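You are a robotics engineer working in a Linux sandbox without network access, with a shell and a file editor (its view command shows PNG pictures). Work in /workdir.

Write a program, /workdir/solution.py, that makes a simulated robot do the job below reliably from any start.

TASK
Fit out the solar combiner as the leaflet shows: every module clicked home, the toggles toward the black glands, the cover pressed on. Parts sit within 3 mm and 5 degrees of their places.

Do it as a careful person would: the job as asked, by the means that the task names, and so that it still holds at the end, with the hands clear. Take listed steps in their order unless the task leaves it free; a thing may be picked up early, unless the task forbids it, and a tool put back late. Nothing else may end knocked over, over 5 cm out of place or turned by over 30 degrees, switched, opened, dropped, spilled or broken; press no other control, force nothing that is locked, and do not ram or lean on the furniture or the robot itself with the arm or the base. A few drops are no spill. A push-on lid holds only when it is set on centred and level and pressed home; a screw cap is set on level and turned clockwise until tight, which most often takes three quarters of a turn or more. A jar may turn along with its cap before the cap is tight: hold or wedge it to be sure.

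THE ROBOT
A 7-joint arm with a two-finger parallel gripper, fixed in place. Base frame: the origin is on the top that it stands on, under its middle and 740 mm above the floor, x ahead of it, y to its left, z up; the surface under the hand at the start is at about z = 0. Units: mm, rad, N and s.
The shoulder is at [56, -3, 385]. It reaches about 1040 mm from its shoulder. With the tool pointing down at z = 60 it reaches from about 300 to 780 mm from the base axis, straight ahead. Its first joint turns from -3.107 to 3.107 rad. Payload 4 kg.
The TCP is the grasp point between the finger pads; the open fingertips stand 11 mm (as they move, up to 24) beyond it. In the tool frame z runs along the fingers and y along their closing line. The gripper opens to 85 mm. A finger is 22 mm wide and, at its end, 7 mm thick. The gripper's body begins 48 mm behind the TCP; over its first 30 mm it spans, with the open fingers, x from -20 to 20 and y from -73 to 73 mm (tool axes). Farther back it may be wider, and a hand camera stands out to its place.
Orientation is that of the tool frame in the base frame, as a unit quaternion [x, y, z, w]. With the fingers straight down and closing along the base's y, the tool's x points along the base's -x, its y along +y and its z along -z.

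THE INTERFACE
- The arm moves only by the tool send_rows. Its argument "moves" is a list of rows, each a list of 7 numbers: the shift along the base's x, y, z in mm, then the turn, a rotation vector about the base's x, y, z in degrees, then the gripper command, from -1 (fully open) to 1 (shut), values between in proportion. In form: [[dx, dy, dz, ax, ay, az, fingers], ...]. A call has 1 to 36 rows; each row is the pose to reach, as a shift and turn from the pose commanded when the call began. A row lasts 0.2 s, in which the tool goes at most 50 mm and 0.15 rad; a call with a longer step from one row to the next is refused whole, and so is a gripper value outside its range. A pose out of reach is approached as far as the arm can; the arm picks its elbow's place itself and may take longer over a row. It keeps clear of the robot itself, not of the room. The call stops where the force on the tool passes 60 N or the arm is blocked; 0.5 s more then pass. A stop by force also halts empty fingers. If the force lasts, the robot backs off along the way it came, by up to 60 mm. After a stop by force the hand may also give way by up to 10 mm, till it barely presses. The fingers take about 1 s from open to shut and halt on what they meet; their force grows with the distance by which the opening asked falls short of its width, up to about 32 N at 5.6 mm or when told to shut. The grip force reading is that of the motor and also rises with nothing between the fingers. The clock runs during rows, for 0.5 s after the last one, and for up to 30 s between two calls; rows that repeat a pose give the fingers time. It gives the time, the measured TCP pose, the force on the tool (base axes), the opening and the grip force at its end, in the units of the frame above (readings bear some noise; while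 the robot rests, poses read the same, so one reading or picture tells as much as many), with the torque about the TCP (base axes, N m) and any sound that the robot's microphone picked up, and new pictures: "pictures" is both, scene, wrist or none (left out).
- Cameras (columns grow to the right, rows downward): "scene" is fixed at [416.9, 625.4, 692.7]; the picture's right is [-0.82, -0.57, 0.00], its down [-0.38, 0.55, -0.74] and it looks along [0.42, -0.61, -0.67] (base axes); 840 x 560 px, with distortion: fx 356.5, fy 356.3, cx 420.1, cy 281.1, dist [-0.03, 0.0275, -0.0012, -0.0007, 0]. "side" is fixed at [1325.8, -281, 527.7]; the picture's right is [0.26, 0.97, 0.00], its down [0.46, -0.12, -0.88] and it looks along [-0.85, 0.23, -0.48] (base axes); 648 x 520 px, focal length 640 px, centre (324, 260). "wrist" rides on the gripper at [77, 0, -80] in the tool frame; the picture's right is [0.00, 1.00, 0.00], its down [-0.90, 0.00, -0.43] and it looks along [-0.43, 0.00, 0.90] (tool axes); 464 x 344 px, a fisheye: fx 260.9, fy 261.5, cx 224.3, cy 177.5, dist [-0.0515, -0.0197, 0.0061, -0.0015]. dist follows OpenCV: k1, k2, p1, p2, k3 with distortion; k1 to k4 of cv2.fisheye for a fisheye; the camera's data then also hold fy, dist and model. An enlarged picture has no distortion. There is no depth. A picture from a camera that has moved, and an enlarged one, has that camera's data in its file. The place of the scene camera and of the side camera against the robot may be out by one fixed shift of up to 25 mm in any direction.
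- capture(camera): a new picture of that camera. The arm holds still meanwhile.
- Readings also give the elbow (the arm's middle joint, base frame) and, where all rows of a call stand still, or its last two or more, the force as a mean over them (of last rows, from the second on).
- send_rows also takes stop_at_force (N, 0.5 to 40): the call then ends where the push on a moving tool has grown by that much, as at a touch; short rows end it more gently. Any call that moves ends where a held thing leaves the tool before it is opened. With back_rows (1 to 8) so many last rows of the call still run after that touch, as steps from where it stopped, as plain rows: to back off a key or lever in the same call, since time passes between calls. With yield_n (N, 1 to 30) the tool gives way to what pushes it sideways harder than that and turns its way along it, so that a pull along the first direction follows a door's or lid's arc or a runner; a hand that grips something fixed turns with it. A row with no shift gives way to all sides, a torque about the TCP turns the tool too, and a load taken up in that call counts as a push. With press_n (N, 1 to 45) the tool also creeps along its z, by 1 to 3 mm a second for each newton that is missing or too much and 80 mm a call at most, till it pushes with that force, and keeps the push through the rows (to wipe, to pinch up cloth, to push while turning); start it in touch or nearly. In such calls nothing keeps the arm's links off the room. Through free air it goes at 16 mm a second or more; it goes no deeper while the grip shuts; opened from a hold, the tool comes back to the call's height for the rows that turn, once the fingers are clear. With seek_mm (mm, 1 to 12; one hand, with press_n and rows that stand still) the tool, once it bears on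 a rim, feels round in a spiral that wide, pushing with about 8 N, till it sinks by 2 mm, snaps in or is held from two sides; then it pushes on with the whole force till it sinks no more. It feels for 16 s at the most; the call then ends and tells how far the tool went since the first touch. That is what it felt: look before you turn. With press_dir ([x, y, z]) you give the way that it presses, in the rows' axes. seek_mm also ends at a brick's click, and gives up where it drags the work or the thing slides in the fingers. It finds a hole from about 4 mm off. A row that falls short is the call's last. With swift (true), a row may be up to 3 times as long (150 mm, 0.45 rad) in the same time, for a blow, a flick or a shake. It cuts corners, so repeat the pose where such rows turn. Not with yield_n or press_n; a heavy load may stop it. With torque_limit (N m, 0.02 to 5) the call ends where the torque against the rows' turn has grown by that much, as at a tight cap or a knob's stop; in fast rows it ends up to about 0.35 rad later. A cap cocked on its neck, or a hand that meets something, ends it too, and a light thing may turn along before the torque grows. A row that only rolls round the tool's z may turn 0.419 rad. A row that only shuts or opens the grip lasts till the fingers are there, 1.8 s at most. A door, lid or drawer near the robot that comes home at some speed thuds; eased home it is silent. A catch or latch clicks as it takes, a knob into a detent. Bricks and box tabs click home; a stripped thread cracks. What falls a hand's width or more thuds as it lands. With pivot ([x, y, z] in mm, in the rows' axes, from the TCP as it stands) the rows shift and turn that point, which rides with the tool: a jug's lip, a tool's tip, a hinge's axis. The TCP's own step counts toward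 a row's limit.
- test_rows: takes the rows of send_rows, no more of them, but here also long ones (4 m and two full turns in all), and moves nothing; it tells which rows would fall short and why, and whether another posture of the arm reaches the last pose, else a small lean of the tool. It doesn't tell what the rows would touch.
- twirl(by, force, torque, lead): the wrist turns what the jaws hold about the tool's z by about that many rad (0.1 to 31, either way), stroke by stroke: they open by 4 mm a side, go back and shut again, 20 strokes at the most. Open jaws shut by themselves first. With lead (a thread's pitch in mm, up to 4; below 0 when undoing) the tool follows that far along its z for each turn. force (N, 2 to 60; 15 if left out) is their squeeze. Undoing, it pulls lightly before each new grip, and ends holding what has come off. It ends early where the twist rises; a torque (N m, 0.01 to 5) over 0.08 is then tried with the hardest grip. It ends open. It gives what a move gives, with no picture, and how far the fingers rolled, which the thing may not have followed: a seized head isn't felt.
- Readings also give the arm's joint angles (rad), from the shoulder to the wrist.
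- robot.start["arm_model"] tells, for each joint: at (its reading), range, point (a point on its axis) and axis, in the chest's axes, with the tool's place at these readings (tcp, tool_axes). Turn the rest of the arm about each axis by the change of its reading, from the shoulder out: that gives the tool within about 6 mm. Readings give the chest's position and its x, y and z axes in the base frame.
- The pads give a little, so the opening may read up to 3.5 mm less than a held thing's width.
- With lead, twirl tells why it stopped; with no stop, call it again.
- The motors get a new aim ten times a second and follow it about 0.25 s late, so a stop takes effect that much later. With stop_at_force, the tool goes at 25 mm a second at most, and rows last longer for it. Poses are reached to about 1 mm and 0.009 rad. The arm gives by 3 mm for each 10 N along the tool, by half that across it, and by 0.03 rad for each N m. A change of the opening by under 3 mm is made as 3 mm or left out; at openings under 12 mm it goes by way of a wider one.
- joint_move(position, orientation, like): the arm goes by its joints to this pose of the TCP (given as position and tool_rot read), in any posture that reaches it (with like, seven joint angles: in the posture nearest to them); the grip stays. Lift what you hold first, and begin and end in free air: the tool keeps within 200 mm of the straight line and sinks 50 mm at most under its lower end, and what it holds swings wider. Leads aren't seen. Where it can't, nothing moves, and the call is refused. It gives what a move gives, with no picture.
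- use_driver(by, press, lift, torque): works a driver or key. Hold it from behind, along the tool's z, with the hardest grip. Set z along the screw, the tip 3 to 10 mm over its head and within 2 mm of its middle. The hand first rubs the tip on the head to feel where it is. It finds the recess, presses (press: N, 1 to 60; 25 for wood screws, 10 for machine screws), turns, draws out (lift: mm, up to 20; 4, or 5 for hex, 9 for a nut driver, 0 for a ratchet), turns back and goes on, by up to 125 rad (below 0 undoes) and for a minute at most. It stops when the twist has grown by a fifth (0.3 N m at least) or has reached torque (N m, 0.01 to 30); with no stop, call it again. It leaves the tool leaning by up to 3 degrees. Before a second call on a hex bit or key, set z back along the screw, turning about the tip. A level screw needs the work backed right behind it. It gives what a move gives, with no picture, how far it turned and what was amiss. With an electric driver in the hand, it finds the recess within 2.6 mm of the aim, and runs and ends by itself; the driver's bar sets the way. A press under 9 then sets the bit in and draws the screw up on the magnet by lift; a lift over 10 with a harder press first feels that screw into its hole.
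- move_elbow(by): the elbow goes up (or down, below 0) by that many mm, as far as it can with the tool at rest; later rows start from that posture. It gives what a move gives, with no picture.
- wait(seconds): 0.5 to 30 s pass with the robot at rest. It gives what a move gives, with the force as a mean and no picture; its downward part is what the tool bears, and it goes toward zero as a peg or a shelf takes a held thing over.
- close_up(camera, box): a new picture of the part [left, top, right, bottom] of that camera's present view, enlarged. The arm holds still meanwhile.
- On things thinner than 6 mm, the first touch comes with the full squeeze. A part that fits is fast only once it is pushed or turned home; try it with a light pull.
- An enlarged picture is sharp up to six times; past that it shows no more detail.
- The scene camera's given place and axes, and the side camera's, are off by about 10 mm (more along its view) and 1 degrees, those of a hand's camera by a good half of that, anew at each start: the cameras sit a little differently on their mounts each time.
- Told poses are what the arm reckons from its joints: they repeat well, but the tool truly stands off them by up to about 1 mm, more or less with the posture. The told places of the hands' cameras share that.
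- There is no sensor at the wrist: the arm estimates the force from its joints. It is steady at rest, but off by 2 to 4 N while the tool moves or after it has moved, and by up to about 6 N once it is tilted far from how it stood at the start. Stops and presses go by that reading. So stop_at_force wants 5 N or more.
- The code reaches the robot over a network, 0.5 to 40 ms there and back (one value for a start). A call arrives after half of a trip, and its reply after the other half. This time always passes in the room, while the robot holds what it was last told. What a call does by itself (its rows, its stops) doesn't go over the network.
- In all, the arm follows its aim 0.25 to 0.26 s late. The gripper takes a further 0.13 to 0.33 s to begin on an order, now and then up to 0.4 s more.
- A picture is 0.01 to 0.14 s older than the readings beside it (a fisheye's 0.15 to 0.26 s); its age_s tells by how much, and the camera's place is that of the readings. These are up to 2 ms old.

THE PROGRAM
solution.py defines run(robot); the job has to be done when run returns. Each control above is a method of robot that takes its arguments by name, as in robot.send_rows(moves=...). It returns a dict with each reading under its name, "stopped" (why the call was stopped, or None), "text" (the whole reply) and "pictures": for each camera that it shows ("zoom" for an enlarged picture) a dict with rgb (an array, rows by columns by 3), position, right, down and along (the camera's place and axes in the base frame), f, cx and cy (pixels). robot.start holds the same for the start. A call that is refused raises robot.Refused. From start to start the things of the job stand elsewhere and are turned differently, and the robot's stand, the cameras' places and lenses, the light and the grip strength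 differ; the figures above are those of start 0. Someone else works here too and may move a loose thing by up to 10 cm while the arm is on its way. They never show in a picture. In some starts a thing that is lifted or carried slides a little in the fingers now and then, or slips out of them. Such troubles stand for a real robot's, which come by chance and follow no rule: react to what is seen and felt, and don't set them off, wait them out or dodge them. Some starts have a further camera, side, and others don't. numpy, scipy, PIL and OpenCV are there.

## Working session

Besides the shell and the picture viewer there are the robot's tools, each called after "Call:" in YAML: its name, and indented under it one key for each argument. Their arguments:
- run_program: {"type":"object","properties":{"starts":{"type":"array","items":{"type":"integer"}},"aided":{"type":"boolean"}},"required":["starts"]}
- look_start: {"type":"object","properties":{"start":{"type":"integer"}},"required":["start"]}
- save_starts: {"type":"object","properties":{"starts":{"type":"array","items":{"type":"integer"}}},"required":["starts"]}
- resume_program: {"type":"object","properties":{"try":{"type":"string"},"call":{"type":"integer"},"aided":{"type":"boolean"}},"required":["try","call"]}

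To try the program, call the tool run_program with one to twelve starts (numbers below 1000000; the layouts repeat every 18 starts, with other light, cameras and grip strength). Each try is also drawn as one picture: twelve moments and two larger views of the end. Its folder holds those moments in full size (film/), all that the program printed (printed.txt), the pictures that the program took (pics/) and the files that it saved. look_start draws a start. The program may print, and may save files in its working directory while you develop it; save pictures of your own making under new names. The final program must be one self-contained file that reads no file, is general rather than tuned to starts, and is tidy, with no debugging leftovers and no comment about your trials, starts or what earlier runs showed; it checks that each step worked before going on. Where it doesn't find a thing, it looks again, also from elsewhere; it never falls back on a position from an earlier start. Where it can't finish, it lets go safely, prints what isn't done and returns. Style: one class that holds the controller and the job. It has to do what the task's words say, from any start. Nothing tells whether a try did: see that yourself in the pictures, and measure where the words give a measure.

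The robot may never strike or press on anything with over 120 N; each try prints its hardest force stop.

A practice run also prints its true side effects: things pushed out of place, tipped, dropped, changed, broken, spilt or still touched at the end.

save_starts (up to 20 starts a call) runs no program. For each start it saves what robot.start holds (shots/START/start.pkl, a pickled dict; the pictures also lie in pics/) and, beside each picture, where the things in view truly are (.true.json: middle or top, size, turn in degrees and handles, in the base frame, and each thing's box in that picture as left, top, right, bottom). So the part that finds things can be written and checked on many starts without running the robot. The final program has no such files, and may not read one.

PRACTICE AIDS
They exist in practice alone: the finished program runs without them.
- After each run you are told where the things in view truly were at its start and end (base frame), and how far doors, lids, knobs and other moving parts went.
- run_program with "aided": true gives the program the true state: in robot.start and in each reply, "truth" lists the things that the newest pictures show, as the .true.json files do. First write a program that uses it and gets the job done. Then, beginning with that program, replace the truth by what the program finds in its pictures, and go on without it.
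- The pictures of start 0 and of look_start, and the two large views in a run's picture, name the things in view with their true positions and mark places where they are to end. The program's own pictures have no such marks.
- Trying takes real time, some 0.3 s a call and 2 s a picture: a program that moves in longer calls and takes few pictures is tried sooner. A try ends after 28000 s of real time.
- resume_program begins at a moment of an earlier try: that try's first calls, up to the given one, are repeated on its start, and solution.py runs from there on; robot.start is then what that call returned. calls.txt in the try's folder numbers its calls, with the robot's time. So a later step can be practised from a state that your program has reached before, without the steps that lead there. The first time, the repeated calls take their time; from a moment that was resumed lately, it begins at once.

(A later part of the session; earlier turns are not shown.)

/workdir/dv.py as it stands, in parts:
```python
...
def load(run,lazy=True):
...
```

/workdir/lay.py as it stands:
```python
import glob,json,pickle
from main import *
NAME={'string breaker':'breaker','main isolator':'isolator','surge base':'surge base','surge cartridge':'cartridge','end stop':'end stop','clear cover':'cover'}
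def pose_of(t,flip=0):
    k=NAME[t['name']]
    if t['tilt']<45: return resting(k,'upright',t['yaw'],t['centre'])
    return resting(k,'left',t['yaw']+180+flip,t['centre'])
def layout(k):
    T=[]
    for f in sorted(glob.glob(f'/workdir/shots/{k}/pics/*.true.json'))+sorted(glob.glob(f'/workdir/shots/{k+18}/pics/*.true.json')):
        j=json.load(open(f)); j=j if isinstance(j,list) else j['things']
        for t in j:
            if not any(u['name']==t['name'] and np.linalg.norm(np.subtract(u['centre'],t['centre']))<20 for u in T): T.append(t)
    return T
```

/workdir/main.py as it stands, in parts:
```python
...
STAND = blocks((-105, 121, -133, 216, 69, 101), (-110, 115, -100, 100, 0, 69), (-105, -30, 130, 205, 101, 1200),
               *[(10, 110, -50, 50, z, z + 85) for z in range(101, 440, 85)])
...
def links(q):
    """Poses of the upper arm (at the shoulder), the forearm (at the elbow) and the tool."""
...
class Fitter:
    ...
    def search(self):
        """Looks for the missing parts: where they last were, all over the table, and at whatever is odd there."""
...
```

```bash
cd /workdir && cat src/p3.py
```

```text
# ---------------------------------------------------------------- grips

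CARRY_HEIGHT = 100.0
STANDOFF = 45.0
LIFT = 50.0
TURNS_LEFT = {'upright': 0, 'left': 1, 'right': 1, 'front': 1, 'back': 1, 'over': 2}

# The grip in which a part is pushed home: where the fingertips end, and the width between them.
FITTING_GRIPS = {'breaker': ((3.5, 0, 47), 45), 'isolator': ((0, 0, 47), 45), 'surge base': ((0, 0, 24), 80),
                 'cartridge': ((3.5, 0, 24.5), 45), 'end stop': ((7.5, 0, 25.7), 45), 'cover': ((0, 0, 65), 14)}

# Other places to grip a part: the axis of closing, the middle, the width and the lowest z for the fingers.
ZONES = {
    'breaker': [(1, (0, 0, 55), 45, 44), (0, (0, 0, 42), 17.6, -99), (1, (0, 0, 26), 80, -99),
                (2, (0, 36, 22), 44, -99), (2, (0, -36, 22), 44, -99)],
    'isolator': [(1, (0, 0, 55), 45, 44), (0, (0, 0, 42), 35.6, -99), (1, (0, 0, 26), 80, -99),
                 (2, (0, 36, 22), 44, -99), (2, (0, -36, 22), 44, -99)],
    'surge base': [(1, (0, 0, 24), 80, -99), (0, (0, 0, 15), 35.6, -99), (2, (0, 31, 22), 44, -99),
                   (2, (0, -31, 22), 44, -99)],
    'cartridge': [(1, (0, 0, 23), 45, -99), (0, (0, 0, 23), 17.7, -99), (2, (0, 0, 21), 42, -99)],
    'end stop': [(1, (0, 0, 20), 45, -99), (0, (0, 0, 20), 9, -99), (2, (0, 0, 19), 28, -99)],
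    'cover': [(1, (0, 0, 72), 14, 63), (0, (0, 0, 72), 50, 63)],
}


def grip_at(tips, along, closing, width):
    """A grip as the tool's pose in the part's frame and the width between the fingers."""
    axes = np.c_[np.cross(closing, along), closing, along]
    return SimpleNamespace(pose=frame(axes, tips - along * fingertip(width)), width=width)


def fitting_grips(kind):
    tips, width = FITTING_GRIPS[kind]
    return [grip_at(np.array(tips), -UP, np.array([0, side, 0]), width) for side in (-1, 1)]


@lru_cache(maxsize=None)
def carrying_grips(kind, rest, new_rest):
    """Grips for taking a part off the table in one rest and putting it back in another, best first."""
    ups = [np.rint(RESTS[name][2, :3]) for name in (rest, new_rest)]
    body, found = placed(BLOCKS[kind], np.eye(4)), []
    for rank, (axis, centre, width, floor) in enumerate(ZONES[kind]):
        closing = np.eye(3)[axis]
        if any(up[axis] for up in ups):
            continue
        for angle in np.arange(-65, 66, 5):
            along = turn(*(closing * angle))[:3, :3] @ -ups[0]
            tilt = max(np.degrees(np.arccos(min(-along @ up, 1))) for up in ups)
            if tilt > 65.5:
                continue
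            across = 11 * np.cross(closing, along)
            for depth in (9, 1, -7):
                tips = centre + depth * along
                for up, level in [(UP, floor + 0.7)] + [(up, (corners(BLOCKS[kind]) @ up).min()) for up in ups]:
                    tips = tips + up * max(0, level + 1.5 + abs(across @ up) - tips @ up)
                grips = [grip_at(tips, along, side * closing, width) for side in (-1, 1)]
                if clearance(placed(fingers(width + 1, width + 5), grips[0].pose), body) > 0:
                    found += [(tilt + 20 * rank, grip) for grip in grips]
                    break
    return [grip for _, grip in sorted(found, key=lambda item: item[0])]


def rests_for(kind, grip, margin):
    """The rests in which a part can be set down from a grip, the handiest first."""
    rests = RESTS_TO_TRY[kind] if kind in (*ONE_WAY_ROUND, 'cover') else RESTS
    tools = {rest: resting(kind, rest, 0, (0, 0)) @ grip.pose for rest in rests}
    return [rest for rest, tool in tools.items()
            if tool[2, 2] < -0.38 and clearance(placed(fingers(grip.width, grip.width), tool), TABLE) >= margin]


def any_grips(kind, pose, obstacles, margin):
    """Grips wherever the fingers find room on a part, however it lies; steep, firm and balanced ones first."""
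    down, faces, rated = -pose[2, :3], BLOCKS[kind][~np.isin(COLOURS[kind], ('glass', *MARKS))], []
    pad = np.array(list(itertools.product(np.arange(-10, 11, 2.5), np.arange(-18.75, 0, 2.5))))
    step = np.linalg.norm(middle(kind) - faces[:, 0].min(0)) / 18
    places = step * np.array(list(itertools.product(range(-15, 16), np.arange(-12, 9, 0.6))))
    for (rank, (axis, centre, width, _)), angle in itertools.product(enumerate(ZONES[kind]), range(-60, 61, 12)):
        closing = np.eye(3)[axis]
        along = turn(*(closing * angle))[:3, :3] @ unit(down - closing * down[axis] + 1e-9)
        if along @ down < 0.45:
            continue
        plane = np.array([np.cross(closing, along), along])
        points = centre + (places[:, None] + pad) @ plane
        touch, blocked = ([inside(points + side * closing * (width / 2 + gap), faces) for side in (-1, 1)]
                          for gap in (-0.5, 1.5))
        for place, held, free in zip(places, np.all(touch, axis=0), ~np.any(blocked, axis=(0, 2))):
            if free and held.sum() >= 4:
                arm = centre + (place + pad[held].mean(0)) @ plane - middle(kind)
                cost = (np.degrees(np.arccos(min(along @ down, 1))) + 8 * rank - 12 * np.sqrt(min(held.sum(), 40))
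                        + abs(np.cross(arm, down) @ closing) + 0.3 * np.linalg.norm(arm))
                rated.append((cost, centre + place @ plane, along, closing, width))
    body = placed(BLOCKS[kind], pose)
    nearby = np.r_[TABLE, obstacles[[clearance(block[None], body, 90) < 90 for block in obstacles]]]
    for _, tips, along, closing, width in sorted(rated, key=lambda item: item[0]):
        grips = [grip_at(tips, along, side * closing, width) for side in (-1, 1)]
        hand = placed(fingers(width + 1, width + 5), pose @ grips[0].pose)
        if clearance(hand, nearby, margin + 1) >= margin and clearance(hand, body, 1) > 0:
            for grip in grips:
                if clearance(placed(HAND_BODY, pose @ grip.pose), nearby, 9) > margin + 4:
                    yield grip


def forearm(q):
    return placed(blocks((-48, 48, -55, 55, -45, FOREARM)), links(q)[1])


def raised(pose, rise):
    """Reachable poses that are higher by the rise, and if need be nearer or farther."""
    outward = unit((pose[:3, 3] - SHOULDER) * [1, 1, 0])
    poses = (shift(*(outward * reach + UP * rise)) @ pose for reach in (0, -25, 25, -50, 50, -90, 90))
    return (higher for higher in poses if posture(higher) is not None)


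def access(kind, pose, grip, obstacles, margin):
    """How the hand gets at a part in a grip and away again: its opening, a first lift and a pose above; or None."""
    tool = pose @ grip.pose
    q, standoff = posture(tool), tool @ shift(z=-STANDOFF)

    def passable(*stops):
        for stop in stops:
            there = posture(stop)
            if there is None or abs(there - q).max() > 1.0:
                return False
            body = np.r_[placed(HAND_BODY, stop), forearm(there)]
            if clearance(body, TABLE) < 5 + margin / 4 or clearance(body, obstacles) < margin + 4:
                return False
        return True

    def fits(opening, *stops):
        return all(clearance(placed(fingers(grip.width, opening), stop), obstacles) >= margin for stop in stops)

    way_in = tool, (tool + standoff) / 2, standoff
    if q is None or clearance(placed(fingers(grip.width, grip.width), tool), TABLE) < 0 or not passable(*way_in):
        return None
    openings = (min(grip.width + spare, FULLY_OPEN) for spare in (24, 14, 8, 5))
    opening = next((opening for opening in openings if fits(opening, *way_in)), None)
    if opening is None:
        return None
    touch = min(0, clearance(placed(BLOCKS[kind], pose), obstacles)) - 0.5
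    for above, lifted in itertools.product(raised(tool, CARRY_HEIGHT + 10), (shift(z=LIFT) @ tool, standoff)):
        way_out = (tool + lifted) / 2, lifted, (lifted + above) / 2, above
        if (passable((standoff + above) / 2, *way_out) and fits(opening, (standoff + above) / 2, above)
                and fits(grip.width, *way_out)
                and all(clearance(placed(BLOCKS[kind], stop @ inv(grip.pose)), obstacles) > touch for stop in way_out)):
            return SimpleNamespace(opening=opening, lifted=lifted, above=above)
    return None


def ways_to_seat(kind, pose, seat, obstacles, margin):
    """A part's poses and grips in which it can go from there straight to its seat, best first."""
    options = []
    for taken, grip in itertools.product(alike(kind, pose), fitting_grips(kind)):
        ends = [posture(place @ grip.pose) for place in (taken, seat, shift(z=CARRY_HEIGHT) @ seat)]
        if all(q is not None for q in ends) and abs(ends[1] - ends[2]).max() < 1.0:
            options.append((abs(ends[0] - ends[1]).max(), taken, grip))
    for _, taken, grip in sorted(options, key=lambda option: option[0]):
        if access(kind, taken, grip, obstacles, margin):
            yield taken, grip


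def better_rests(rest):
    return [name for name in RESTS if TURNS_LEFT[name] == TURNS_LEFT[rest] - 1]


def workable(kind, pose, seat, obstacles):
    """Whether a part at this pose could be taken a step further with room to spare."""
    rest = rest_of(pose)
    if rest == 'upright':
        return any(ways_to_seat(kind, pose, seat, obstacles, 8))
    return any(access(kind, pose, grip, obstacles, 8)
               for new_rest in better_rests(rest) for grip in carrying_grips(kind, rest, new_rest)[:4])


def stages(kind, grip, rest, spots, obstacles, q, margin):
    """Poses at free spots to put a gripped part in, those first that keep the arm's posture near q."""
    for spot in spots:
        poses = [resting(kind, rest, yaw, spot) for yaw in range(0, 360, 30)]
        poses = [(pose, posture(pose @ grip.pose)) for pose in poses]
        for pose, _ in sorted((p for p in poses if p[1] is not None), key=lambda p: abs(p[1] - q).sum()):
            if clearance(placed(BLOCKS[kind], pose), obstacles) > 15 and access(kind, pose, grip, obstacles, margin):
                yield pose


def drags(kind, pose, obstacles):
    """Where shut fingertips can start and end a short drag on top of a part; those toward more room first."""
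    points = apply(pose, skin(kind)[0][~np.isin(skin(kind)[2], MARKS)])
    spot = points[np.argmax(points[:, 2] - 0.1 * np.linalg.norm(points - points.mean(0), axis=1))]
    ways = [apply(turn(z=angle), [15, 0, -3]) for angle in range(0, 360, 30)]
    column, hand = blocks((-1, 1, -1, 1, 0, 60)), np.r_[HAND_BODY, fingers(0, 0)]
    ways.sort(key=lambda way: 0.3 * abs(np.linalg.norm((spot + way - SHOULDER)[:2]) - 520)
              - clearance(placed(column, shift(*spot + way)), obstacles, 200))
    for way, aside, yaw in itertools.product(ways, (0, -4, 4, -8, 8), range(0, 360, 15)):
        start = shift(*spot) @ turn(z=yaw) @ DOWN @ shift(aside, 0, -fingertip(0))
        stops = shift(z=CARRY_HEIGHT + 10) @ start, shift(z=-2) @ start, shift(*way) @ start
        postures = [posture(stop) for stop in stops]
        if all(q is not None and abs(q - postures[0]).max() < 1 for q in postures) and all(
                clearance(np.r_[placed(hand, stop), forearm(q)], np.r_[TABLE, obstacles]) > 1.5
                for stop, q in zip(stops, postures)):
            yield start, stops[2]


def compliance(q):
    """How far the tool gives under a force, in mm for each N, in a posture."""
    tip = links(q)[2][:3, 3]
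    levers = np.array([links(q + 1e-3 * step)[2][:3, 3] - tip for step in np.eye(7)])
    return 0.83 * levers.T @ levers + 0.28 * np.eye(3)
```

```bash
cd /workdir && cat src/p5.py
```

```text
    # ------------------------------------------------------------ planning

    def standing(self, ignored=None):
        """The box and what is fitted in it, as screens."""
        return [(BLOCKS['box'], self.box), *(solid(part) for part in self.seated if part is not ignored)]

    def obstacles(self, *ignored):
        parts = [part for part in self.loose + self.seated if part not in ignored]
        return np.concatenate([self.fixed, placed(BLOCKS['box'], self.box), *map(bulk, parts)])

    def modules(self):
        """The room that the modules will take in the box."""
        return placed(blocks((-76, 77, -40, 40, 7, 52), (-76, 68, -23, 23, 52, 78)), self.box)

    def unfitted(self):
        return [seat.kind for seat in self.seats if seat not in self.seated]

    def seat(self, kind):
        """A part of this kind as it would sit in the first free place for it."""
        return min((seat for seat in self.seats if seat.kind == kind), key=lambda seat: seat in self.seated)

    def worn_out(self, tool):
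        """Whether a handling with the tool at about this pose has twice brought no progress."""
        return sum(near(tool, failed, 10, 12) for failed in self.failures) >= 2

    def free_spots(self, kind, obstacles):
        """Roomy places in easy reach, well inside the area that is known to be table."""
        radius = np.linalg.norm(corners(BLOCKS[kind])[..., :2], axis=2).max()
        low, high = self.area + [[radius / 2], [-radius / 2]]
        rated = []
        for place in itertools.product(np.arange(low[0], high[0], 30), np.arange(low[1], high[1], 30), [0]):
            x, y, _ = apply(self.box, place)
            reach = np.hypot(x - SHOULDER[0], y)
            if 330 < reach < 690:
                room = clearance(placed(blocks((-1, 1, -1, 1, 0, 80)), shift(x, y)), obstacles, radius + 90)
                failed = sum(np.hypot(*(tool[:2, 3] - (x, y))) < 50 for tool in self.failures)
                inset = min(*(place[:2] - low), *(high - place[:2]), 120)
                rating = room + min(room, radius + 50) + 0.5 * inset - 0.15 * abs(reach - 520) - 50 * failed
                rated.append((rating, (x, y)))
        spots = []
        for _, spot in sorted(rated, reverse=True):
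            if len(spots) < 10 and all(np.hypot(*np.subtract(spot, other)) > 55 for other in spots):
                spots.append(spot)
        return spots

    def good_stage(self, kind, grip, rest, spots, obstacles, q, margin):
        """A pose to put a gripped part in from which it can be taken further; or None."""
        later = np.r_[obstacles, self.modules()]
        return next((pose for pose in stages(kind, grip, rest, spots, obstacles, q, margin)
                     if workable(kind, pose, self.seat(kind).pose, later)), None)

    def plan_fitting(self, part, margin, ignored=()):
        """A grip in which a part can go straight to its seat; or None."""
        if rest_of(part.pose) == 'upright':
            for pose, grip in ways_to_seat(part.kind, part.pose, self.seat(part.kind).pose,
                                           self.obstacles(part, *ignored), margin):
                if not self.worn_out(pose @ grip.pose):
                    part.pose = pose
                    return SimpleNamespace(part=part, grip=grip, rest=None)
        return None

    def plan_staging(self, part, margin, ignored=()):
        """A grip in which a part can be turned toward upright, or else just moved to a better place; or None."""
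        obstacles, rest = self.obstacles(part, *ignored), rest_of(part.pose)
        spots = self.free_spots(part.kind, obstacles)
        for new_rest in better_rests(rest) + [rest]:
            for grip in carrying_grips(part.kind, rest, new_rest):
                tool = part.pose @ grip.pose
                if access(part.kind, part.pose, grip, obstacles, margin) and not self.worn_out(tool):
                    if self.good_stage(part.kind, grip, new_rest, spots, obstacles, posture(tool), 8) is not None:
                        return SimpleNamespace(part=part, grip=grip, rest=new_rest)
        return None

    def plan_salvage(self, part, margin):
        """Any grip in which a part can be taken, however it lies, and set down in a handier way; or None."""
        obstacles = self.obstacles(part)
        spots = self.free_spots(part.kind, obstacles)
        for grip in itertools.islice(any_grips(part.kind, part.pose, obstacles, margin), 700):
            tool, rests = part.pose @ grip.pose, rests_for(part.kind, grip, 1.5)
            if rests and not self.worn_out(tool) and access(part.kind, part.pose, grip, obstacles, margin):
                for rest in rests:
                    if self.good_stage(part.kind, grip, rest, spots, obstacles, posture(tool), 8) is not None:
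                        return SimpleNamespace(part=part, grip=grip, rest=rest)
        return None

    def plan_clearing(self, part, margin):
        """A way to move a neighbour that keeps the hand from a part; or None."""
        close = sorted((other for other in self.loose if other is not part),
                       key=lambda other: clearance(bulk(other), bulk(part), 200))[:3]
        for count in (1, 2, 3):
            for group in itertools.combinations(close, count):
                if self.plan_fitting(part, margin, group) or self.plan_staging(part, margin, group):
                    plan = next(filter(None, (self.plan_staging(other, margin) for other in group)), None)
                    if plan:
                        return plan
        return None

    def plan_ahead(self, kind):
        """A way to move a later part that the modules would hem in; or None."""
        for part in self.loose:
            if part.kind != kind and clearance(bulk(part), self.modules(), 120) < 120:
                later = np.r_[self.obstacles(*self.loose), self.modules()]
                grips = carrying_grips(part.kind, rest_of(part.pose), rest_of(part.pose))
                if not any(access(part.kind, part.pose, grip, later, 4) for grip in grips):
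                    plan = self.plan_staging(part, 3.0)
                    if plan:
                        return plan
        return None

    def plan(self, parts, planners):
        """The first handling of one of the parts that a planner finds, if it can with room to spare."""
        for margin, planner, part in itertools.product(MARGINS, planners, parts):
            plan = planner(part, margin)
            if plan:
                return plan
        if parts[0].inspected:
            self.nudge(parts[0])
        else:
            self.inspect(parts[0])
        raise Trouble(f'no way to take the {parts[0].kind} as it lay', tries=2)

    # ------------------------------------------------------------ handling

    def confirm(self, part, planned, grip, radius):
        """Looks that the part is still where it was and that the way to it is still free."""
        self.note(self.picture(part.centre, radius))
        centre = shift(*middle(part.kind))
        if part not in self.loose or not near(part.pose @ centre, planned @ centre, 6, 12):
            raise Trouble(f'the {part.kind} is not where it was')
        obstacles = self.obstacles(part)
        if clearance(placed(np.r_[HAND_BODY, fingers(grip.width, self.width)], part.pose @ grip.pose), obstacles) < -2:
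            raise Trouble(f'something is in the way to the {part.kind}')

    def pick(self, part, grip):
        """Takes a part and lifts it clear; one that has fallen into the box may need a firm pull."""
        planned, self.attempt = part.pose, part.pose @ grip.pose
        way = next(filter(None, (access(part.kind, planned, grip, self.obstacles(part), gap) for gap in MARGINS)))
        self.travel(way.above)
        self.set_fingers(way.opening)
        self.confirm(part, planned, grip, 160)
        self.creep(part.pose @ grip.pose @ shift(z=-STANDOFF))
        self.confirm(part, planned, grip, 100)
        tool = part.pose @ grip.pose
        self.loose.remove(part)
        self.hints.append(part.centre)
        self.creep(tool @ shift(z=5 - STANDOFF))
        self.creep(tool)
        self.set_fingers(grip.width - SQUEEZE)
        if not -4.5 < self.reading['opening'] - grip.width < 3.5:
            raise Trouble(f'the fingers did not close on the {part.kind} as they should')
        self.hints.pop()
        self.held, self.grip = Part(part.kind, inv(self.tool) @ part.pose, marked=part.marked), grip
        self.creep(shift(*(way.lifted - planned @ grip.pose)[:3, 3]) @ tool, 30 if part.astray else 20)
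        self.creep(self.carrying_pose(way), 20)
        self.check_hold(first=True)

    def nudge(self, part):
        """Drags a part that the fingers cannot get round a little, so that it may come to lie better."""
        self.loose.remove(part)
        self.hints.append(part.centre)
        self.failures = []
        ways = (way for way in drags(part.kind, part.pose, self.obstacles())
                if not any(np.linalg.norm((way[1] - end)[:3, 3]) < 12 for end in self.dragged))
        start, end = next(ways, (None, None))
        if start is not None:
            self.dragged.append(end)
            self.travel(shift(z=CARRY_HEIGHT + 10) @ start)
            self.set_fingers(0)
            self.creep(shift(z=8) @ start)
            self.move(shift(z=-2) @ start, step=2, stop_at_force=5)
            self.move(end, step=3, stop_at_force=14)
            self.rise()
            self.set_fingers(FULLY_OPEN)

    def holding(self):
        return self.reading['opening'] > self.width + 3.5

    def check_hold(self, first=False):
        """Looks how the part sits in the fingers: as it was taken, slid down, or knocked askew."""
        kind, expected, axes = self.held.kind, self.tool @ self.held.pose, self.tool[:3, :3]
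        view = self.picture(apply(expected, middle(kind)), 150 if kind == 'cover' else 75)
        if not self.holding():
            raise Trouble(f'the {kind} slipped out')
        lower = [shift(z=-slide) @ expected for slide in (0, 6, 12, 18)]
        guesses = [(0.0, fit(view, kind, expected, (0.5, 0.4, 0.3, 0.15, 0.3, 0.15), axes=axes)),
                   *[(0.08, fit(view, kind, pose, (0.5, 0.5, 2.5, 0.3, 0.3, 0.3))) for pose in lower[1:]],
                   *[(0.2, fit(view, kind, pose, (3, 0.4, 3, 0.3, 4, 0.3), axes=axes)) for pose in lower]]
        doubt, (pose, self.held.merit) = max(guesses, key=lambda guess: guess[1][1] - guess[0])
        if first or doubt:
            self.held.pose = inv(self.tool) @ pose
        return view

    def put_down(self, rest):
        """Sets the held part on a free spot: in that rest and handy for the next step, or else as it can."""
        kind, obstacles = self.held.kind, self.obstacles()
        grip = SimpleNamespace(pose=inv(self.held.pose), width=self.grip.width)
        spots = self.free_spots(kind, obstacles)
        rests = sorted(rests_for(kind, grip, 0), key=lambda name: name != rest)
        options = itertools.chain(
            (self.good_stage(kind, grip, name, spots, obstacles, self.joints, 4) for name in rests),
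            (pose for name in rests for pose in stages(kind, grip, name, spots, obstacles, self.joints, 1)))
        stage = next((pose for pose in options if pose is not None), None)
        if stage is None:
            raise Trouble(f'no place for the {kind}')
        way = access(kind, stage, grip, obstacles, 1) or access(kind, stage, grip, obstacles, 4)
        self.attempt = stage @ grip.pose
        self.travel(self.carrying_pose(way))
        self.check_hold()
        self.creep(shift(z=LIFT) @ stage @ inv(self.held.pose))
        self.creep(shift(z=20) @ stage @ inv(self.held.pose))
        self.check_hold()
        self.move(shift(z=-4.5) @ stage @ inv(self.held.pose), step=3, stop_at_force=6)
        if not self.holding() or apply(self.tool, self.held.centre)[2] > apply(stage, middle(kind))[2] + 4:
            raise Trouble(f'the {kind} did not get down to the table')
        self.set_fingers(way.opening)
        known = self.held.marked or kind in ('surge base', 'cover')
        part, self.held = Part(kind, stage, GOOD_MATCH, marked=self.held.marked, inspected=known), None
        self.loose.append(part)
        self.creep(self.aim @ shift(z=-STANDOFF))
        self.note(self.picture(part.centre, 100))
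        self.creep(way.above)

    def press(self, lean):
        """Pushes down, harder and harder and with a lean to one side, till there is a click, and eases off."""
        give, start = compliance(self.joints), self.tool
        for load in (6, 12, 17, 22, 27, 32, 38):
            if self.clicked:
                break
            self.move(shift(*give @ (lean - load * UP)) @ start, hold=2)
        self.move(shift(*give @ (-14 * UP)) @ self.tool, hold=2)
        self.move(self.tool)

    def push_home(self):
        """Lowers the held part into its seat, from a little beside its neighbour, and presses it in."""
        kind = self.held.kind
        seat = self.seat(kind).pose
        aside = 4 if clearance(placed(BLOCKS[kind], seat @ shift(4, 0, 11)), self.obstacles()) > 0 else 0
        level = {'cover': 20, 'cartridge': 34}.get(kind, 18)
        self.attempt = None

        def at(x, y, z):
            return seat @ shift(x, y, z) @ inv(self.held.pose)

        def check_grip():
            self.check_hold()
            if not near(inv(self.held.pose), self.grip.pose, 4, 4):
                raise Trouble(f'the {kind} has moved in the fingers')

        self.travel(at(aside, 0, CARRY_HEIGHT))
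        check_grip()
        self.creep(at(aside, 0, level))
        for x, y in ((0, 0), (-1, 0), (-0.5, 0.8), (-0.5, -0.8), (1.2, 0)):
            check_grip()
            self.clicked = False
            for place, step in ((at(aside, y, 11), 30), (at(x, y, 9), 30), (at(x, y, -4), 1.5)):
                if not self.move(place, step, stop_at_force=7):
                    break
            if not self.holding():
                raise Trouble(f'the {kind} slipped out')
            if self.tool[2, 3] - at(0, 0, 0)[2, 3] < FIRST_TOUCH.get(kind, 1) + 2.5:
                self.press(lean=-0.6 * aside * seat[:3, 0])
                if self.clicked and self.tool[2, 3] - at(0, 0, 0)[2, 3] < 3:
                    break
            self.creep(shift(z=at(0, 0, level)[2, 3] - self.tool[2, 3]) @ self.tool, 20)
            self.creep(at(aside, 0, level), 20)
        else:
            raise Trouble(f'the {kind} did not click home')
        self.leave_seated()

    def leave_seated(self):
        part, self.held = self.seat(self.held.kind), None
        self.seated.append(part)
        self.set_fingers(self.grip.width + 12)
        self.move(self.aim @ shift(z=-STANDOFF), stop_at_force=15)
        view = self.picture(*framing([part]))
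        self.move(shift(z=CARRY_HEIGHT - STANDOFF) @ self.aim, stop_at_force=15)
        self.check_seats([part], view)

    def check_seats(self, parts, *views):
        """Looks, if need be from several sides, that fitted parts are in their places and the right way round."""
        more = (self.look(*framing(parts), 280, self.slant(x, y)) for x, y in CHECK_SLANTS)
        for view in itertools.chain(views, more):
            parts = [part for part in parts if not in_place(view, part, self.standing(part))]
            if not parts:
                return
        self.seated = [part for part in self.seated if part not in parts]
        self.hints += [part.centre for part in parts]
        raise Trouble(f'the {parts[0].kind} is not in its place')

    def rise(self):
        """Lifts the hand and its load above all that is on the table; tells whether nothing held it back."""
        bottom = lowest(self.held.kind, self.tool @ self.held.pose) if self.held else apply(self.tool, [0, 0, 24])[2]
        higher = next(raised(self.aim, max(CARRY_HEIGHT + 10 - bottom, 0)), self.aim)
        return (self.move(shift(z=min(higher[2, 3] - self.aim[2, 3], LIFT)) @ self.aim, stop_at_force=20)
                and self.move(higher, stop_at_force=20))

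    def recover(self):
        """Gets the hand clear and empty after a step went wrong; a part that is caught is left where it is."""
        self.aim = self.tool
        self.move(self.aim, hold=3)
        if self.held and self.holding() and self.rise():
            self.check_hold()
            return self.put_down(rest_of(self.tool @ self.held.pose))
        if self.held:
            self.hints.append(apply(self.tool, self.held.centre) * [1, 1, 0] + 20 * UP)
            self.held = None
        if self.reading['grasp_force'] > 5:
            self.set_fingers(self.reading['opening'] + 12)
        if not self.rise():
            self.move(self.aim @ shift(z=-STANDOFF), stop_at_force=20)
            self.rise()

    # ------------------------------------------------------------ the steps

    def step(self):
        """One look or one handling toward fitting the next part; what has gone astray is put right first."""
        kind = self.unfitted()[0]
        if self.hints or all(part.kind != kind for part in self.loose):
            self.search()
        strays = sorted((part for part in self.loose if part.astray), key=lambda part: -part.centre[2])
        parts = sorted((part for part in self.loose if part.kind == kind),
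                       key=lambda part: (TURNS_LEFT[rest_of(part.pose)], -part.merit))
        if strays:
            plan = self.plan(strays, [self.plan_salvage])
        elif parts:
            planners = self.plan_fitting, self.plan_staging, self.plan_clearing, self.plan_salvage
            plan = self.plan_ahead(kind) or self.plan(parts, planners)
        else:
            raise Trouble(f'the {kind} was not found', tries=15)
        if not plan.part.inspected and (plan.part.merit < 0.8 or not plan.part.marked):
            return self.inspect(plan.part)
        if kind == 'cover' and not plan.rest:
            self.check_seats(self.seated)
        self.pick(plan.part, plan.grip)
        if plan.rest == rest_of(plan.part.pose):
            self.failures.append(self.attempt)
        if plan.rest:
            self.put_down(plan.rest)
        else:
            self.push_home()

    def survey(self):
        self.move(shift(z=max(0, 390 - self.aim[2, 3])) @ self.aim)
        self.find_box()
        self.search()
        footprints = [apply(part.pose, corners(BLOCKS[part.kind])) for part in self.loose + [Part('box', self.box)]]
        points = apply(inv(self.box), np.concatenate(footprints).reshape(-1, 3))[:, :2]
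        self.area = np.array([points.min(0), points.max(0)])

    def persist(self, action, is_done, tries):
        """Repeats an action till its work is done, getting the hand clear and empty after each trouble."""
        troubled = False
        while tries > 0:
            try:
                self.attempt = None
                if troubled:
                    self.recover()
                troubled = False
                action()
                tries -= 1
            except (Trouble, self.robot.Refused) as trouble:
                print(f'Trouble: {trouble}.')
                self.failures += [] if self.attempt is None else [self.attempt]
                troubled, tries = True, tries - getattr(trouble, 'tries', 1)
            if is_done() and not troubled:
                self.failures = []
                return True
        return False

    def let_go(self):
        """Lowers a part that found no place till it rests on something, opens the fingers and raises the hand."""
        if self.held:
            self.move(shift(z=-lowest(self.held.kind, self.tool @ self.held.pose)) @ self.aim, stop_at_force=6)
            self.set_fingers(self.grip.width + 12)
            self.held = None
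        for higher in itertools.islice(raised(self.aim, max(250 - self.aim[2, 3], 0)), 1):
            self.move(higher, stop_at_force=20)

    def fit_out(self):
        """Does the whole job, as far as it can, and tells what is left."""
        if self.area is not None or self.persist(self.survey, lambda: self.area is not None, 3):
            for count in range(len(self.seated), len(SEATS)):
                if not self.persist(self.step, lambda: len(self.seated) > count, 30):
                    self.persist(self.recover, lambda: self.held is None, 3)
                    break
        self.let_go()
        left = self.unfitted()
        print(f"Not fitted: {', '.join(left)}." if left else 'All parts have clicked home and the cover is on.')


def run(robot):
    Fitter(robot).fit_out()
```

```bash
cd /workdir && grep -h REFUSED runs/*/out.txt | python3 -c "
import sys,re,ast,collections
c=collections.Counter()
for l in sys.stdin:
    m=re.search(r\"'like': (\[.*?\])\",l)
    if m:
        q=ast.literal_eval(m.group(1)); c[round(q[0],1)]+=1
print(sorted(c.items()))
"; grep -c REFUSED runs/0[45]*/out.txt | grep -v ':0'; grep -h "robot's body" runs/*/out.txt | cut -c1-200 | head
```

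```text
[(-1.6, 9), (-1.5, 12), (-1.4, 2), (-1.3, 1), (-1.2, 9), (-1.1, 6), (-1.0, 6), (-0.8, 2), (-0.7, 2), (-0.6, 3), (-0.5, 6), (-0.4, 4), (-0.3, 12), (-0.2, 9), (-0.1, 6), (0.0, 2), (0.1, 7), (0.2, 4), (0.3, 7), (0.4, 7), (0.5, 2), (0.6, 6), (0.7, 1), (0.8, 2), (0.9, 3), (1.0, 2), (1.1, 2), (1.2, 3), (1.3, 1), (1.4, 35), (1.5, 104), (1.6, 96), (1.7, 12), (1.8, 1), (1.9, 78), (2.0, 105), (2.1, 8), (2.2, 8), (2.7, 1)]
runs/044_start107/out.txt:32
runs/044_start108/out.txt:1
runs/044_start109/out.txt:1
runs/046_start105/out.txt:1
runs/046_start110/out.txt:5
runs/046_start111/out.txt:1
runs/048_start114/out.txt:5
runs/048_start118/out.txt:54
runs/049_start110/out.txt:8
runs/050_start119/out.txt:1
runs/050_start120/out.txt:8
runs/052_start206/out.txt:1
runs/054_start207/out.txt:260
runs/054_start209/out.txt:1
runs/054_start210/out.txt:11
runs/054_start211/out.txt:1
runs/055_start207/out.txt:6
runs/056_start213/out.txt:1
runs/056_start216/out.txt:1
runs/059_start305/out.txt:48
[1575 3210s]    stop out of reach, approached as far as the arm can: row 3 (row 3: the arm would meet the robot's body; short by 9.0 mm and 0.0 rad) 
[1232 2140s]    stop out of reach, approached as far as the arm can: row 1 (row 1: the arm would meet the robot's body; short by 5.0 mm and 0.07 rad) 
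[1233 2140s]    stop out of reach, approached as far as the arm can: row 1 (row 1: the arm would meet the robot's body; short by 7.0 mm and 0.052 rad) 
[1247 2160s]    stop out of reach, approached as far as the arm can: row 1 (row 1: the arm would meet the robot's body; short by 13.0 mm and 0.07 rad) 
[1983 3537s]    stop out of reach, approached as far as the arm can: row 1 (row 1: the arm would meet the robot's body; short by 7.0 mm and 0.017 rad) 
[412 670s]    stop out of reach, approached as far as the arm can: row 4 (row 4: the arm would meet the robot's body; short by 11.0 mm and 0.0 rad) 
[427 691s]    stop out of reach, approached as far as the arm can: row 4 (row 4: the arm would meet the robot's body; short by 11.0 mm and 0.0 rad) 
```

```bash
cd /workdir && cat > mast.py <<'EOF'
import glob,re,ast,pickle,numpy as np
import main as M
def dist(q):
    up=M.links(np.array(q))
    a,b=up[0][:3,3],up[1][:3,3]
    pts=np.linspace(a,b,30)
    lo,hi=M.STAND[2]
    d=np.linalg.norm(np.maximum(np.maximum(lo-pts,pts-hi),0),axis=1).min()
    pts=np.linspace(b,b+M.FOREARM*up[1][:3,2],30)
    d2=np.linalg.norm(np.maximum(np.maximum(lo-pts,pts-hi),0),axis=1).min()
    return d,d2
for f in sorted(glob.glob('runs/*/out.txt')):
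    seen=set()
    for l in open(f):
        if 'REFUSED joint' in l:
            m=re.search(r"'like': (\[.*?\])",l)
            if not m: continue
            q=ast.literal_eval(m.group(1))
            if q[0]>1.35:
                k=(round(q[0],1),round(q[1],1))
                if k in seen: continue
                seen.add(k)
                print(f[5:-8],q,np.round(dist(q)))
EOF
python3 mast.py | head -60; python3 - <<'EOF'
import pickle
L=pickle.load(open('/workdir/runs/059_start305/log.pkl','rb'))
print(type(L),len(L)); print(L[10] if isinstance(L,list) else L.keys())
EOF
```

```text
020_start1 [1.61, 0.3, 0.0, 2.07, 0.17, 0.9, -2.42] [85. 82.]
020_start1 [1.5, 0.41, 0.02, 1.96, 0.28, 0.94, -2.4] [ 99. 102.]
020_start1 [1.52, 0.35, 0.0, 1.99, 0.12, 0.95, -2.65] [96. 97.]
026_start1 [1.61, 0.3, 0.0, 2.07, 0.17, 0.9, -2.42] [85. 82.]
026_start1 [1.48, 0.34, 0.02, 2.0, 0.16, 0.89, -2.21] [101. 103.]
026_start15 [1.44, 0.72, 0.0, 2.08, 1.37, 0.8, 0.47] [106. 144.]
026_start2 [1.66, 0.86, 0.4, 2.27, -0.63, -0.55, 2.85] [ 71. 128.]
026_start2 [1.49, 0.5, 0.18, 2.16, 0.34, 0.1, 2.06] [100. 106.]
027_start45 [1.64, 0.74, 0.0, 1.95, 1.11, 0.9, 0.59] [ 76. 105.]
027_start51 [1.43, 0.25, 0.0, 2.13, 1.42, 0.79, 0.4] [108. 107.]
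033_start38 [1.59, 0.86, 0.4, 2.29, -0.54, -0.57, 2.8] [ 86. 141.]
033_start38 [1.45, 0.48, 0.2, 2.17, 0.38, 0.06, 2.07] [105. 113.]
033_start38 [1.6, 0.85, 0.4, 2.29, -0.55, -0.56, 2.81] [ 84. 137.]
033_start38 [1.47, 0.5, 0.15, 2.16, 0.34, 0.1, 2.06] [103. 110.]
033_start53 [1.62, 0.4, 0.0, 2.02, 0.1, 0.88, -2.74] [82. 80.]
033_start53 [1.62, 0.45, 0.01, 2.05, 0.1, 0.79, -2.73] [81. 80.]
035_start56 [1.6, 0.86, 0.4, 2.29, -0.55, -0.57, 2.8] [ 84. 139.]
035_start56 [1.45, 0.48, 0.19, 2.18, 0.38, 0.06, 2.06] [105. 113.]
039_start102 [1.96, 0.88, 0.0, 1.94, 1.38, 0.79, -2.69] [ 5. 95.]
039_start37 [1.52, 0.36, 0.0, 2.01, 0.12, 0.92, -2.65] [97. 98.]
044_start107 [1.62, 0.34, 0.0, 2.06, 0.49, 0.82, 1.17] [83. 80.]
044_start107 [1.55, 0.41, -0.04, 1.95, 0.45, 0.92, 1.03] [93. 92.]
044_start107 [1.5, 0.39, -0.12, 1.99, 0.51, 0.89, 1.05] [99. 97.]
044_start107 [1.92, 0.9, 0.0, 1.75, 0.97, 1.16, -2.65] [ 15. 105.]
044_start107 [1.92, 1.01, 0.0, 1.74, 1.0, 1.11, -2.73] [ 15. 130.]
044_start107 [1.62, 0.52, 0.2, 2.19, 0.18, 0.08, 2.11] [80. 80.]
044_start107 [1.52, 0.34, 0.07, 2.13, 0.7, 0.42, 1.69] [96. 97.]
044_start107 [1.42, 0.38, -0.05, 2.14, 0.7, 0.38, 1.68] [109. 113.]
044_start107 [1.77, 0.86, 0.4, 2.29, -0.76, -0.54, 2.86] [ 48. 111.]
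044_start107 [1.41, 0.34, 0.0, 2.07, 0.47, 0.51, 2.04] [110. 112.]
046_start105 [1.37, 0.52, 0.2, 2.19, 0.35, -0.04, 2.15] [114. 132.]
046_start110 [1.51, 0.53, 0.2, 2.17, 0.25, 0.04, 2.13] [ 98. 103.]
046_start110 [1.43, 0.34, 0.09, 2.11, 0.74, 0.36, 1.74] [107. 110.]
048_start114 [1.57, 0.42, 0.0, 1.93, 0.47, 0.61, 1.9] [90. 90.]
048_start114 [1.54, 0.48, -0.05, 1.83, 0.49, 0.73, 1.73] [94. 96.]
048_start118 [1.67, 0.21, 0.55, 1.94, 0.16, 0.98, 2.77] [92. 92.]
048_start118 [1.53, -0.2, 0.0, 1.71, 0.07, 1.68, 0.92] [158.  95.]
049_start110 [1.41, 0.56, 0.2, 2.07, 0.26, 0.04, 2.22] [110. 127.]
049_start110 [1.51, 0.53, 0.2, 2.17, 0.25, 0.04, 2.13] [ 98. 103.]
049_start110 [1.4, 0.35, 0.07, 2.11, 0.74, 0.36, 1.74] [111. 115.]
050_start120 [1.53, 0.39, 0.0, 1.91, 0.04, 0.66, -0.16] [95. 97.]
050_start120 [1.97, 0.87, 0.0, 1.94, 1.36, 0.8, 0.47] [ 4. 91.]
054_start207 [1.61, 0.25, 0.0, 1.85, 0.2, 1.06, -1.71] [90. 82.]
054_start207 [1.52, 0.19, -0.07, 1.92, 0.2, 1.07, -1.8] [107.  91.]
054_start207 [1.55, 0.35, 0.0, 2.06, 0.21, 1.05, 0.41] [93. 93.]
054_start207 [1.63, 0.39, 0.01, 2.25, 0.39, 0.95, -2.72] [81. 79.]
054_start207 [1.63, 0.45, 0.02, 2.19, 0.38, 0.99, -2.75] [79. 79.]
054_start207 [1.49, 0.28, 0.0, 2.1, -0.23, 0.68, 1.13] [100. 100.]
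054_start207 [1.97, 0.96, -0.01, 1.04, 0.19, 1.62, -1.3] [  4. 113.]
054_start207 [1.93, 0.94, -0.01, 1.07, 0.16, 1.59, -1.1] [ 12. 113.]
054_start207 [2.1, 1.05, -0.0, 0.94, 0.27, 1.69, -1.96] [  0. 112.]
054_start207 [1.95, 0.99, -0.12, 1.02, 0.28, 1.64, -1.48] [  9. 122.]
054_start207 [2.0, 1.06, -0.21, 0.95, 0.4, 1.71, -1.94] [  0. 129.]
054_start207 [2.23, 1.14, 0.0, 0.84, 0.36, 1.76, -2.62] [  0. 119.]
054_start207 [1.92, 1.12, -0.53, 0.92, 0.65, 1.8, -2.24] [ 14. 151.]
054_start207 [1.95, 1.17, -0.53, 0.89, 0.68, 1.83, -2.38] [  8. 155.]
054_start207 [2.04, 1.2, -0.47, 0.86, 0.67, 1.86, -2.6] [  0. 145.]
054_start207 [1.99, 0.91, 0.0, 1.07, 0.19, 1.55, -2.73] [ 1. 98.]
054_start207 [1.91, 1.29, -0.89, 0.87, 0.97, 1.97, -2.71] [ 17. 176.]
054_start207 [2.68, 1.09, 0.0, 1.44, 0.64, 1.43, -2.71] [ 43. 169.]
<class 'tuple'> 2Traceback (most recent call last):
  File "<stdin>", line 3, in <module>
AttributeError: 'tuple' object has no attribute 'keys'
```

```bash
cd /workdir && cat dev1.py | head -90; python3 - <<'EOF'
import pickle
L=pickle.load(open('/workdir/runs/059_start305/log.pkl','rb'))
print([type(x) for x in L]); 
x=L[1]
print(len(x)); print(str(x[10])[:1500])
EOF
```

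```text
import pickle,time,contextlib,traceback,sys
from lay import *
np.set_printoptions(suppress=True,precision=1,linewidth=170)
def r1(x): return np.round(np.array(x,float),1)
def six(p): return r1(np.r_[p[:3,3],rotvec(p[:3,:3])])
def tag(p): return f'{p.kind[:5]}:{rest_of(p.pose)[:2]}({p.centre[0]:.0f},{p.centre[1]:.0f}){p.merit:.2f}'+'*'*p.marked
class Dev(Fitter):
    verbose=False
    def say(s,*a): print(f'[{s.robot.n} {s.reading["time_s"]:.0f}s]',*a,flush=True)
    def picture(s,point,radius):
        v=super().picture(point,radius); v.rgb=s.robot.last['pictures']['zoom']['rgb']; v.tool=s.tool; v.q=s.joints; v.truth=s.robot.last.get('truth'); v.held=s.held and (s.held.kind,s.held.pose.copy()); v.n=s.robot.n; v.items=[]
        v.seated=[(p.kind,p.pose) for p in s.seated]; v.known=[(p.kind,p.pose,p.merit,p.marked) for p in s.loose]
        s.flush(); s.views=[v]; return v
    def flush(s):
        with open('log.pkl','ab') as f:
            for v in s.views: pickle.dump((SimpleNamespace(**{**v.__dict__,'image':None,'maps':None}),dict(box=s.box,mount=s.mount,leaflet=s.leaflet,fixed=s.fixed,area=s.area)),f)
        s.views=[]
    def note(s,v,suspect=None):
        b=list(s.loose); super().note(v,suspect); v.items=[(p.kind,p.pose) for p in s.loose]
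        g=[tag(p) for p in b if p not in s.loose]; n=[tag(p) for p in s.loose if p not in b]
        if g or n: s.say('  note','-',*g,'+',*n)
        v.maps=None
        if s.area is not None:
            for t in v.truth or []:
                if max(t['size'])<200 and 'combiner' not in t['name'] and 'foot_top_z' in t and all(np.linalg.norm(p.centre-t['centre'])>8 for p in s.loose+s.seated):
                    key=(t['name'],*np.round(np.array(t['centre'])/4))
                    if key not in s.__dict__.setdefault('odd',set()): s.odd.add(key); s.say('  UNSEEN',t['name'],t['centre'],'box',r1(apply(inv(s.box),t['centre'])).round(),'tilt',t['tilt'],t['foot_top_z'])
    def study(s,point):
        if not s.missing(): return
        b=list(s.loose); n=s.robot.n; super().study(point); v=s.views[-1]; v.items=[(p.kind,p.pose) for p in s.loose]; v.known=[(p.kind,p.pose,p.merit,p.marked) for p in s.loose]
        s.say('study',r1(apply(inv(s.box),point)).round(),'calls',s.robot.n-n,[(tag(p),p.astray*1,apply(inv(s.box),p.centre).round().tolist(),round(np.degrees(np.arccos(p.pose[2,2]))),min((round(np.linalg.norm(p.centre-t['centre']),1) for t in v.truth or []),default=None)) for p in s.loose if p not in b].__str__().replace('np.float64','').replace('np.int64',''))
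    def nudge(s,p): n=len(s.dragged); s.say('nudge',tag(p)); super().nudge(p); s.say('NUDGE',[r1(apply(inv(s.box),e[:3,3])) for e in s.dragged[n:]])
    def leg(s,q,h=3):
        q0,t0,n=s.joints,s.reading['time_s'],s.robot.n
        super().leg(q,h)
        e=s.reading['time_s']-t0-0.65-2.87*abs(s.joints-q0).max()
        if s.robot.n==n+1 and (e-s.robot.gap>0.8 or abs(s.joints-q).max()>0.2): s.say('DETOUR',round(e,1),round(s.robot.gap,1),q0.round(2).tolist(),q.round(2).tolist(),round(abs(s.joints-q).max(),2),bool(s.held))
    def inspect(s,p): s.say('inspect',tag(p)); super().inspect(p)
    def pick(s,p,g): s.say('PICK',tag(p),'w',g.width,'tilt',round(np.degrees(np.arccos(min(1,-(p.pose@g.pose)[2,2]))))); super().pick(p,g)
    def put_down(s,rest): s.say('put_down',rest); super().put_down(rest)
    def push_home(s):
        s.say('push_home'); s.verbose=True; k=s.held.kind
        try: super().push_home(); s.say('SEATED',k)
        finally: s.verbose=False
    def check_seats(s,parts,*views):
        import main
        n=s.robot.n; orig=main.in_place; rec=[]
        def ip(view,part,others):
            e=examine(view,part.kind,part.pose,others,True); d=inv(part.pose)@e.pose
            rec.append(f'{part.kind[0]}{e.merit:.2f}/{np.linalg.norm(d[:3,3]):.1f}/{np.linalg.norm(rotvec(d[:3,:3])):.1f}'+'*'*e.marked); view.items=view.items+[(e.kind,e.pose)]
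            return orig(view,part,others)
        main.in_place=ip
        try: super().check_seats(parts,*views)
        finally:
            main.in_place=orig; v=s.views[-1]
            s.say('  seat' if len(parts)==1 else 'AUDIT',*rec,'calls',s.robot.n-n,[(r1(apply(inv(parts[-1].pose),t['centre'])-middle(parts[-1].kind)).tolist(),t['tilt']) for t in v.truth or [] if np.linalg.norm(t['centre']-parts[-1].centre)<9])
    def check_hold(s,first=False):
        a=s.held.pose; v=super().check_hold(first); s.say('  hold',six(inv(a)@s.held.pose),round(s.held.merit,2),'open',s.reading['opening']); v.items=[(s.held.kind,s.tool@s.held.pose)]
        return v
    def move(s,goal,*a,**k):
        ok=super().move(goal,*a,**k); r=s.reading
        p=inv(s.seat(s.held.kind).pose)@s.tool@s.held.pose if s.verbose and s.held else None
        if p is not None and (p[2,3]<7 or not ok): s.say('    ~',six(p),'F',r1(r['ft_force']@s.box[:3,:3]),'M',r1(r['moment']@s.box[:3,:3]),(r['stopped'] or '')[:50],r.get('heard') or '')
        elif not ok or r.get('heard'): s.say('   stop' if not ok else '   heard',(r['stopped'] or '')[:150] or ' '.join(l for l in r['text'].splitlines() if 'short' in l),r.get('heard') or '')
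        return ok
class Tap:
    def __init__(s,r): s.r=r; s.n=0; s.q=s.p=0; s.c=time.process_time(); s.gap=0; s.since=0
    def __getattr__(s,n):
        f=getattr(s.r,n)
        if n in('start','Refused'): return f
        def g(**k):
            s.since+=time.process_time()-s.c; s.c=time.process_time()
            try: s.last=f(**k); s.gap=s.since; s.since=s.since*(n=='close_up'); s.c=time.process_time()
            except s.r.Refused as e:
                print('REFUSED',n,e,{a:np.round(b,2).tolist() for a,b in k.items() if a not in('moves','camera')},'from',s.q,s.p); raise
            s.n+=1
            s.q=s.last.get('joint angles',s.q); s.p=s.last.get('position',s.p)
            if n!='send_rows' and s.last.get('heard'): print('   HEARD',n,s.last['heard'])
            return s.last
        return g
def run(robot,res=None,job=None):
    t0=time.time(); end='done'
    if res: d=resumed(robot,*res)
    else: d=Dev(Tap(robot)); d.views=[]; d.start0=robot.start
    pickle.dump({k:v for k,v in d.start0.items() if k in('pictures','position','tool_rot')},open('start.pkl','wb'))
    with open('out.txt','w') as f, contextlib.redirect_stdout(f):
        try:
            if job and not res: d.survey()
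            if job: job(d)
            d.fit_out()
[<class 'types.SimpleNamespace'>, <class 'dict'>]
5Traceback (most recent call last):
  File "<stdin>", line 5, in <module>
KeyError: 10
```

```bash
cd /workdir && cat > mast2.py <<'EOF'
import glob,re,ast,pickle,numpy as np
import main as M
rows=[]
for f in sorted(glob.glob('runs/*/out.txt')):
    for l in open(f):
        if 'REFUSED joint' in l:
            m=re.search(r"from (\[.*?\])",l)
            if m:
                q=ast.literal_eval(m.group(1))
                if q[0]>1.55: rows.append((f[5:-8],'at',round(q[0],2),round(q[1],1),round(q[3],1)))
            m=re.search(r"'like': (\[.*?\])",l)
            if m:
                q=ast.literal_eval(m.group(1))
                if q[0]>1.55: rows.append((f[5:-8],'REF',round(q[0],2),round(q[1],1),round(q[3],1)))
import collections
d=collections.defaultdict(lambda:[0,9])
for r in rows:
    k=(r[3])
    if r[1]=='at': d[k][0]=max(d[k][0],r[2])
    else: d[k][1]=min(d[k][1],r[2])
for k in sorted(d): print('q2',k,'max reached',d[k][0],'min refused',d[k][1])
EOF
python3 mast2.py; ls runs/059_start305 | head -20; head -c 1500 runs/059_start305/calls.txt
```

```text
q2 -0.2 max reached 2.72 min refused 9
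q2 -0.1 max reached 2.17 min refused 9
q2 0.0 max reached 1.87 min refused 9
q2 0.1 max reached 1.82 min refused 1.67
q2 0.2 max reached 0 min refused 1.59
q2 0.3 max reached 0 min refused 1.56
q2 0.4 max reached 1.6 min refused 1.56
q2 0.5 max reached 1.71 min refused 1.62
q2 0.6 max reached 1.55 min refused 9
q2 0.7 max reached 1.61 min refused 1.64
q2 0.8 max reached 1.9 min refused 1.6
q2 0.9 max reached 1.94 min refused 1.59
q2 1.0 max reached 1.92 min refused 1.92
q2 1.1 max reached 1.91 min refused 1.9
q2 1.2 max reached 1.9 min refused 1.88
q2 1.3 max reached 1.9 min refused 1.91
calls.txt
film
film.png
log.pkl
out.txt
pics
printed.txt
solution.py
start.pkl
1 1.3 s send_rows
2 1.4 s close_up
3 3.7 s joint_move
4 4.7 s wait
5 4.7 s close_up
6 7.7 s joint_move
7 10.5 s joint_move
8 11.5 s wait
9 11.5 s close_up
10 15.2 s joint_move
11 18.9 s joint_move
12 22.5 s joint_move
13 26.1 s joint_move
14 27.1 s wait
15 27.1 s close_up
16 29.4 s joint_move
17 30.4 s wait
18 30.5 s close_up
19 32.5 s joint_move
20 33.6 s wait
21 33.6 s close_up
22 37.1 s joint_move
23 40.5 s joint_move
24 41.5 s wait
25 41.6 s close_up
26 44.0 s joint_move
27 45.0 s wait
28 45.0 s close_up
29 47.5 s joint_move
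30 48.5 s wait
31 48.6 s close_up
32 52.2 s joint_move
33 55.4 s joint_move
34 56.5 s wait
35 56.5 s close_up
36 58.5 s joint_move
37 59.5 s wait
38 59.5 s close_up
39 61.7 s joint_move
40 62.7 s wait
41 62.7 s close_up
42 66.7 s joint_move
43 69.7 s joint_move
44 70.7 s wait
45 70.8 s close_up
46 75.8 s joint_move
47 76.9 s wait
48 76.9 s close_up
49 82.3 s joint_move
50 83.4 s wait
51 83.4 s close_up
52 87.4 s joint_move
53 88.4 s wait
54 88.5 s close_up
55 92.6 s joint_move
56 93.6 s wait
57 93.6 s close_up
58 97.0 s joint_move
59 98.1 s wait
60 98.1 s close_up
61 100.9 s joint_move
62 102.0 s wait
63 102.0 s close_up
64 105.1 s joint_move
65 107.6 s joint_move
66 110.2 s joint_move
67 112.7 s joint_move
68 113.8 s send_rows
69 114.8 s wait
70 114.9 s close_up
71 118.8 s send_rows
72 119.9 s wait
73 119.9 s close_up
74 121.0 s send_rows
75 123.3 s send_rows
76 125.4 s send_rows
77 128.1 s send_rows
78 131.2 s send_rows
79 132.3 s wait
80 132.3 s cl
```

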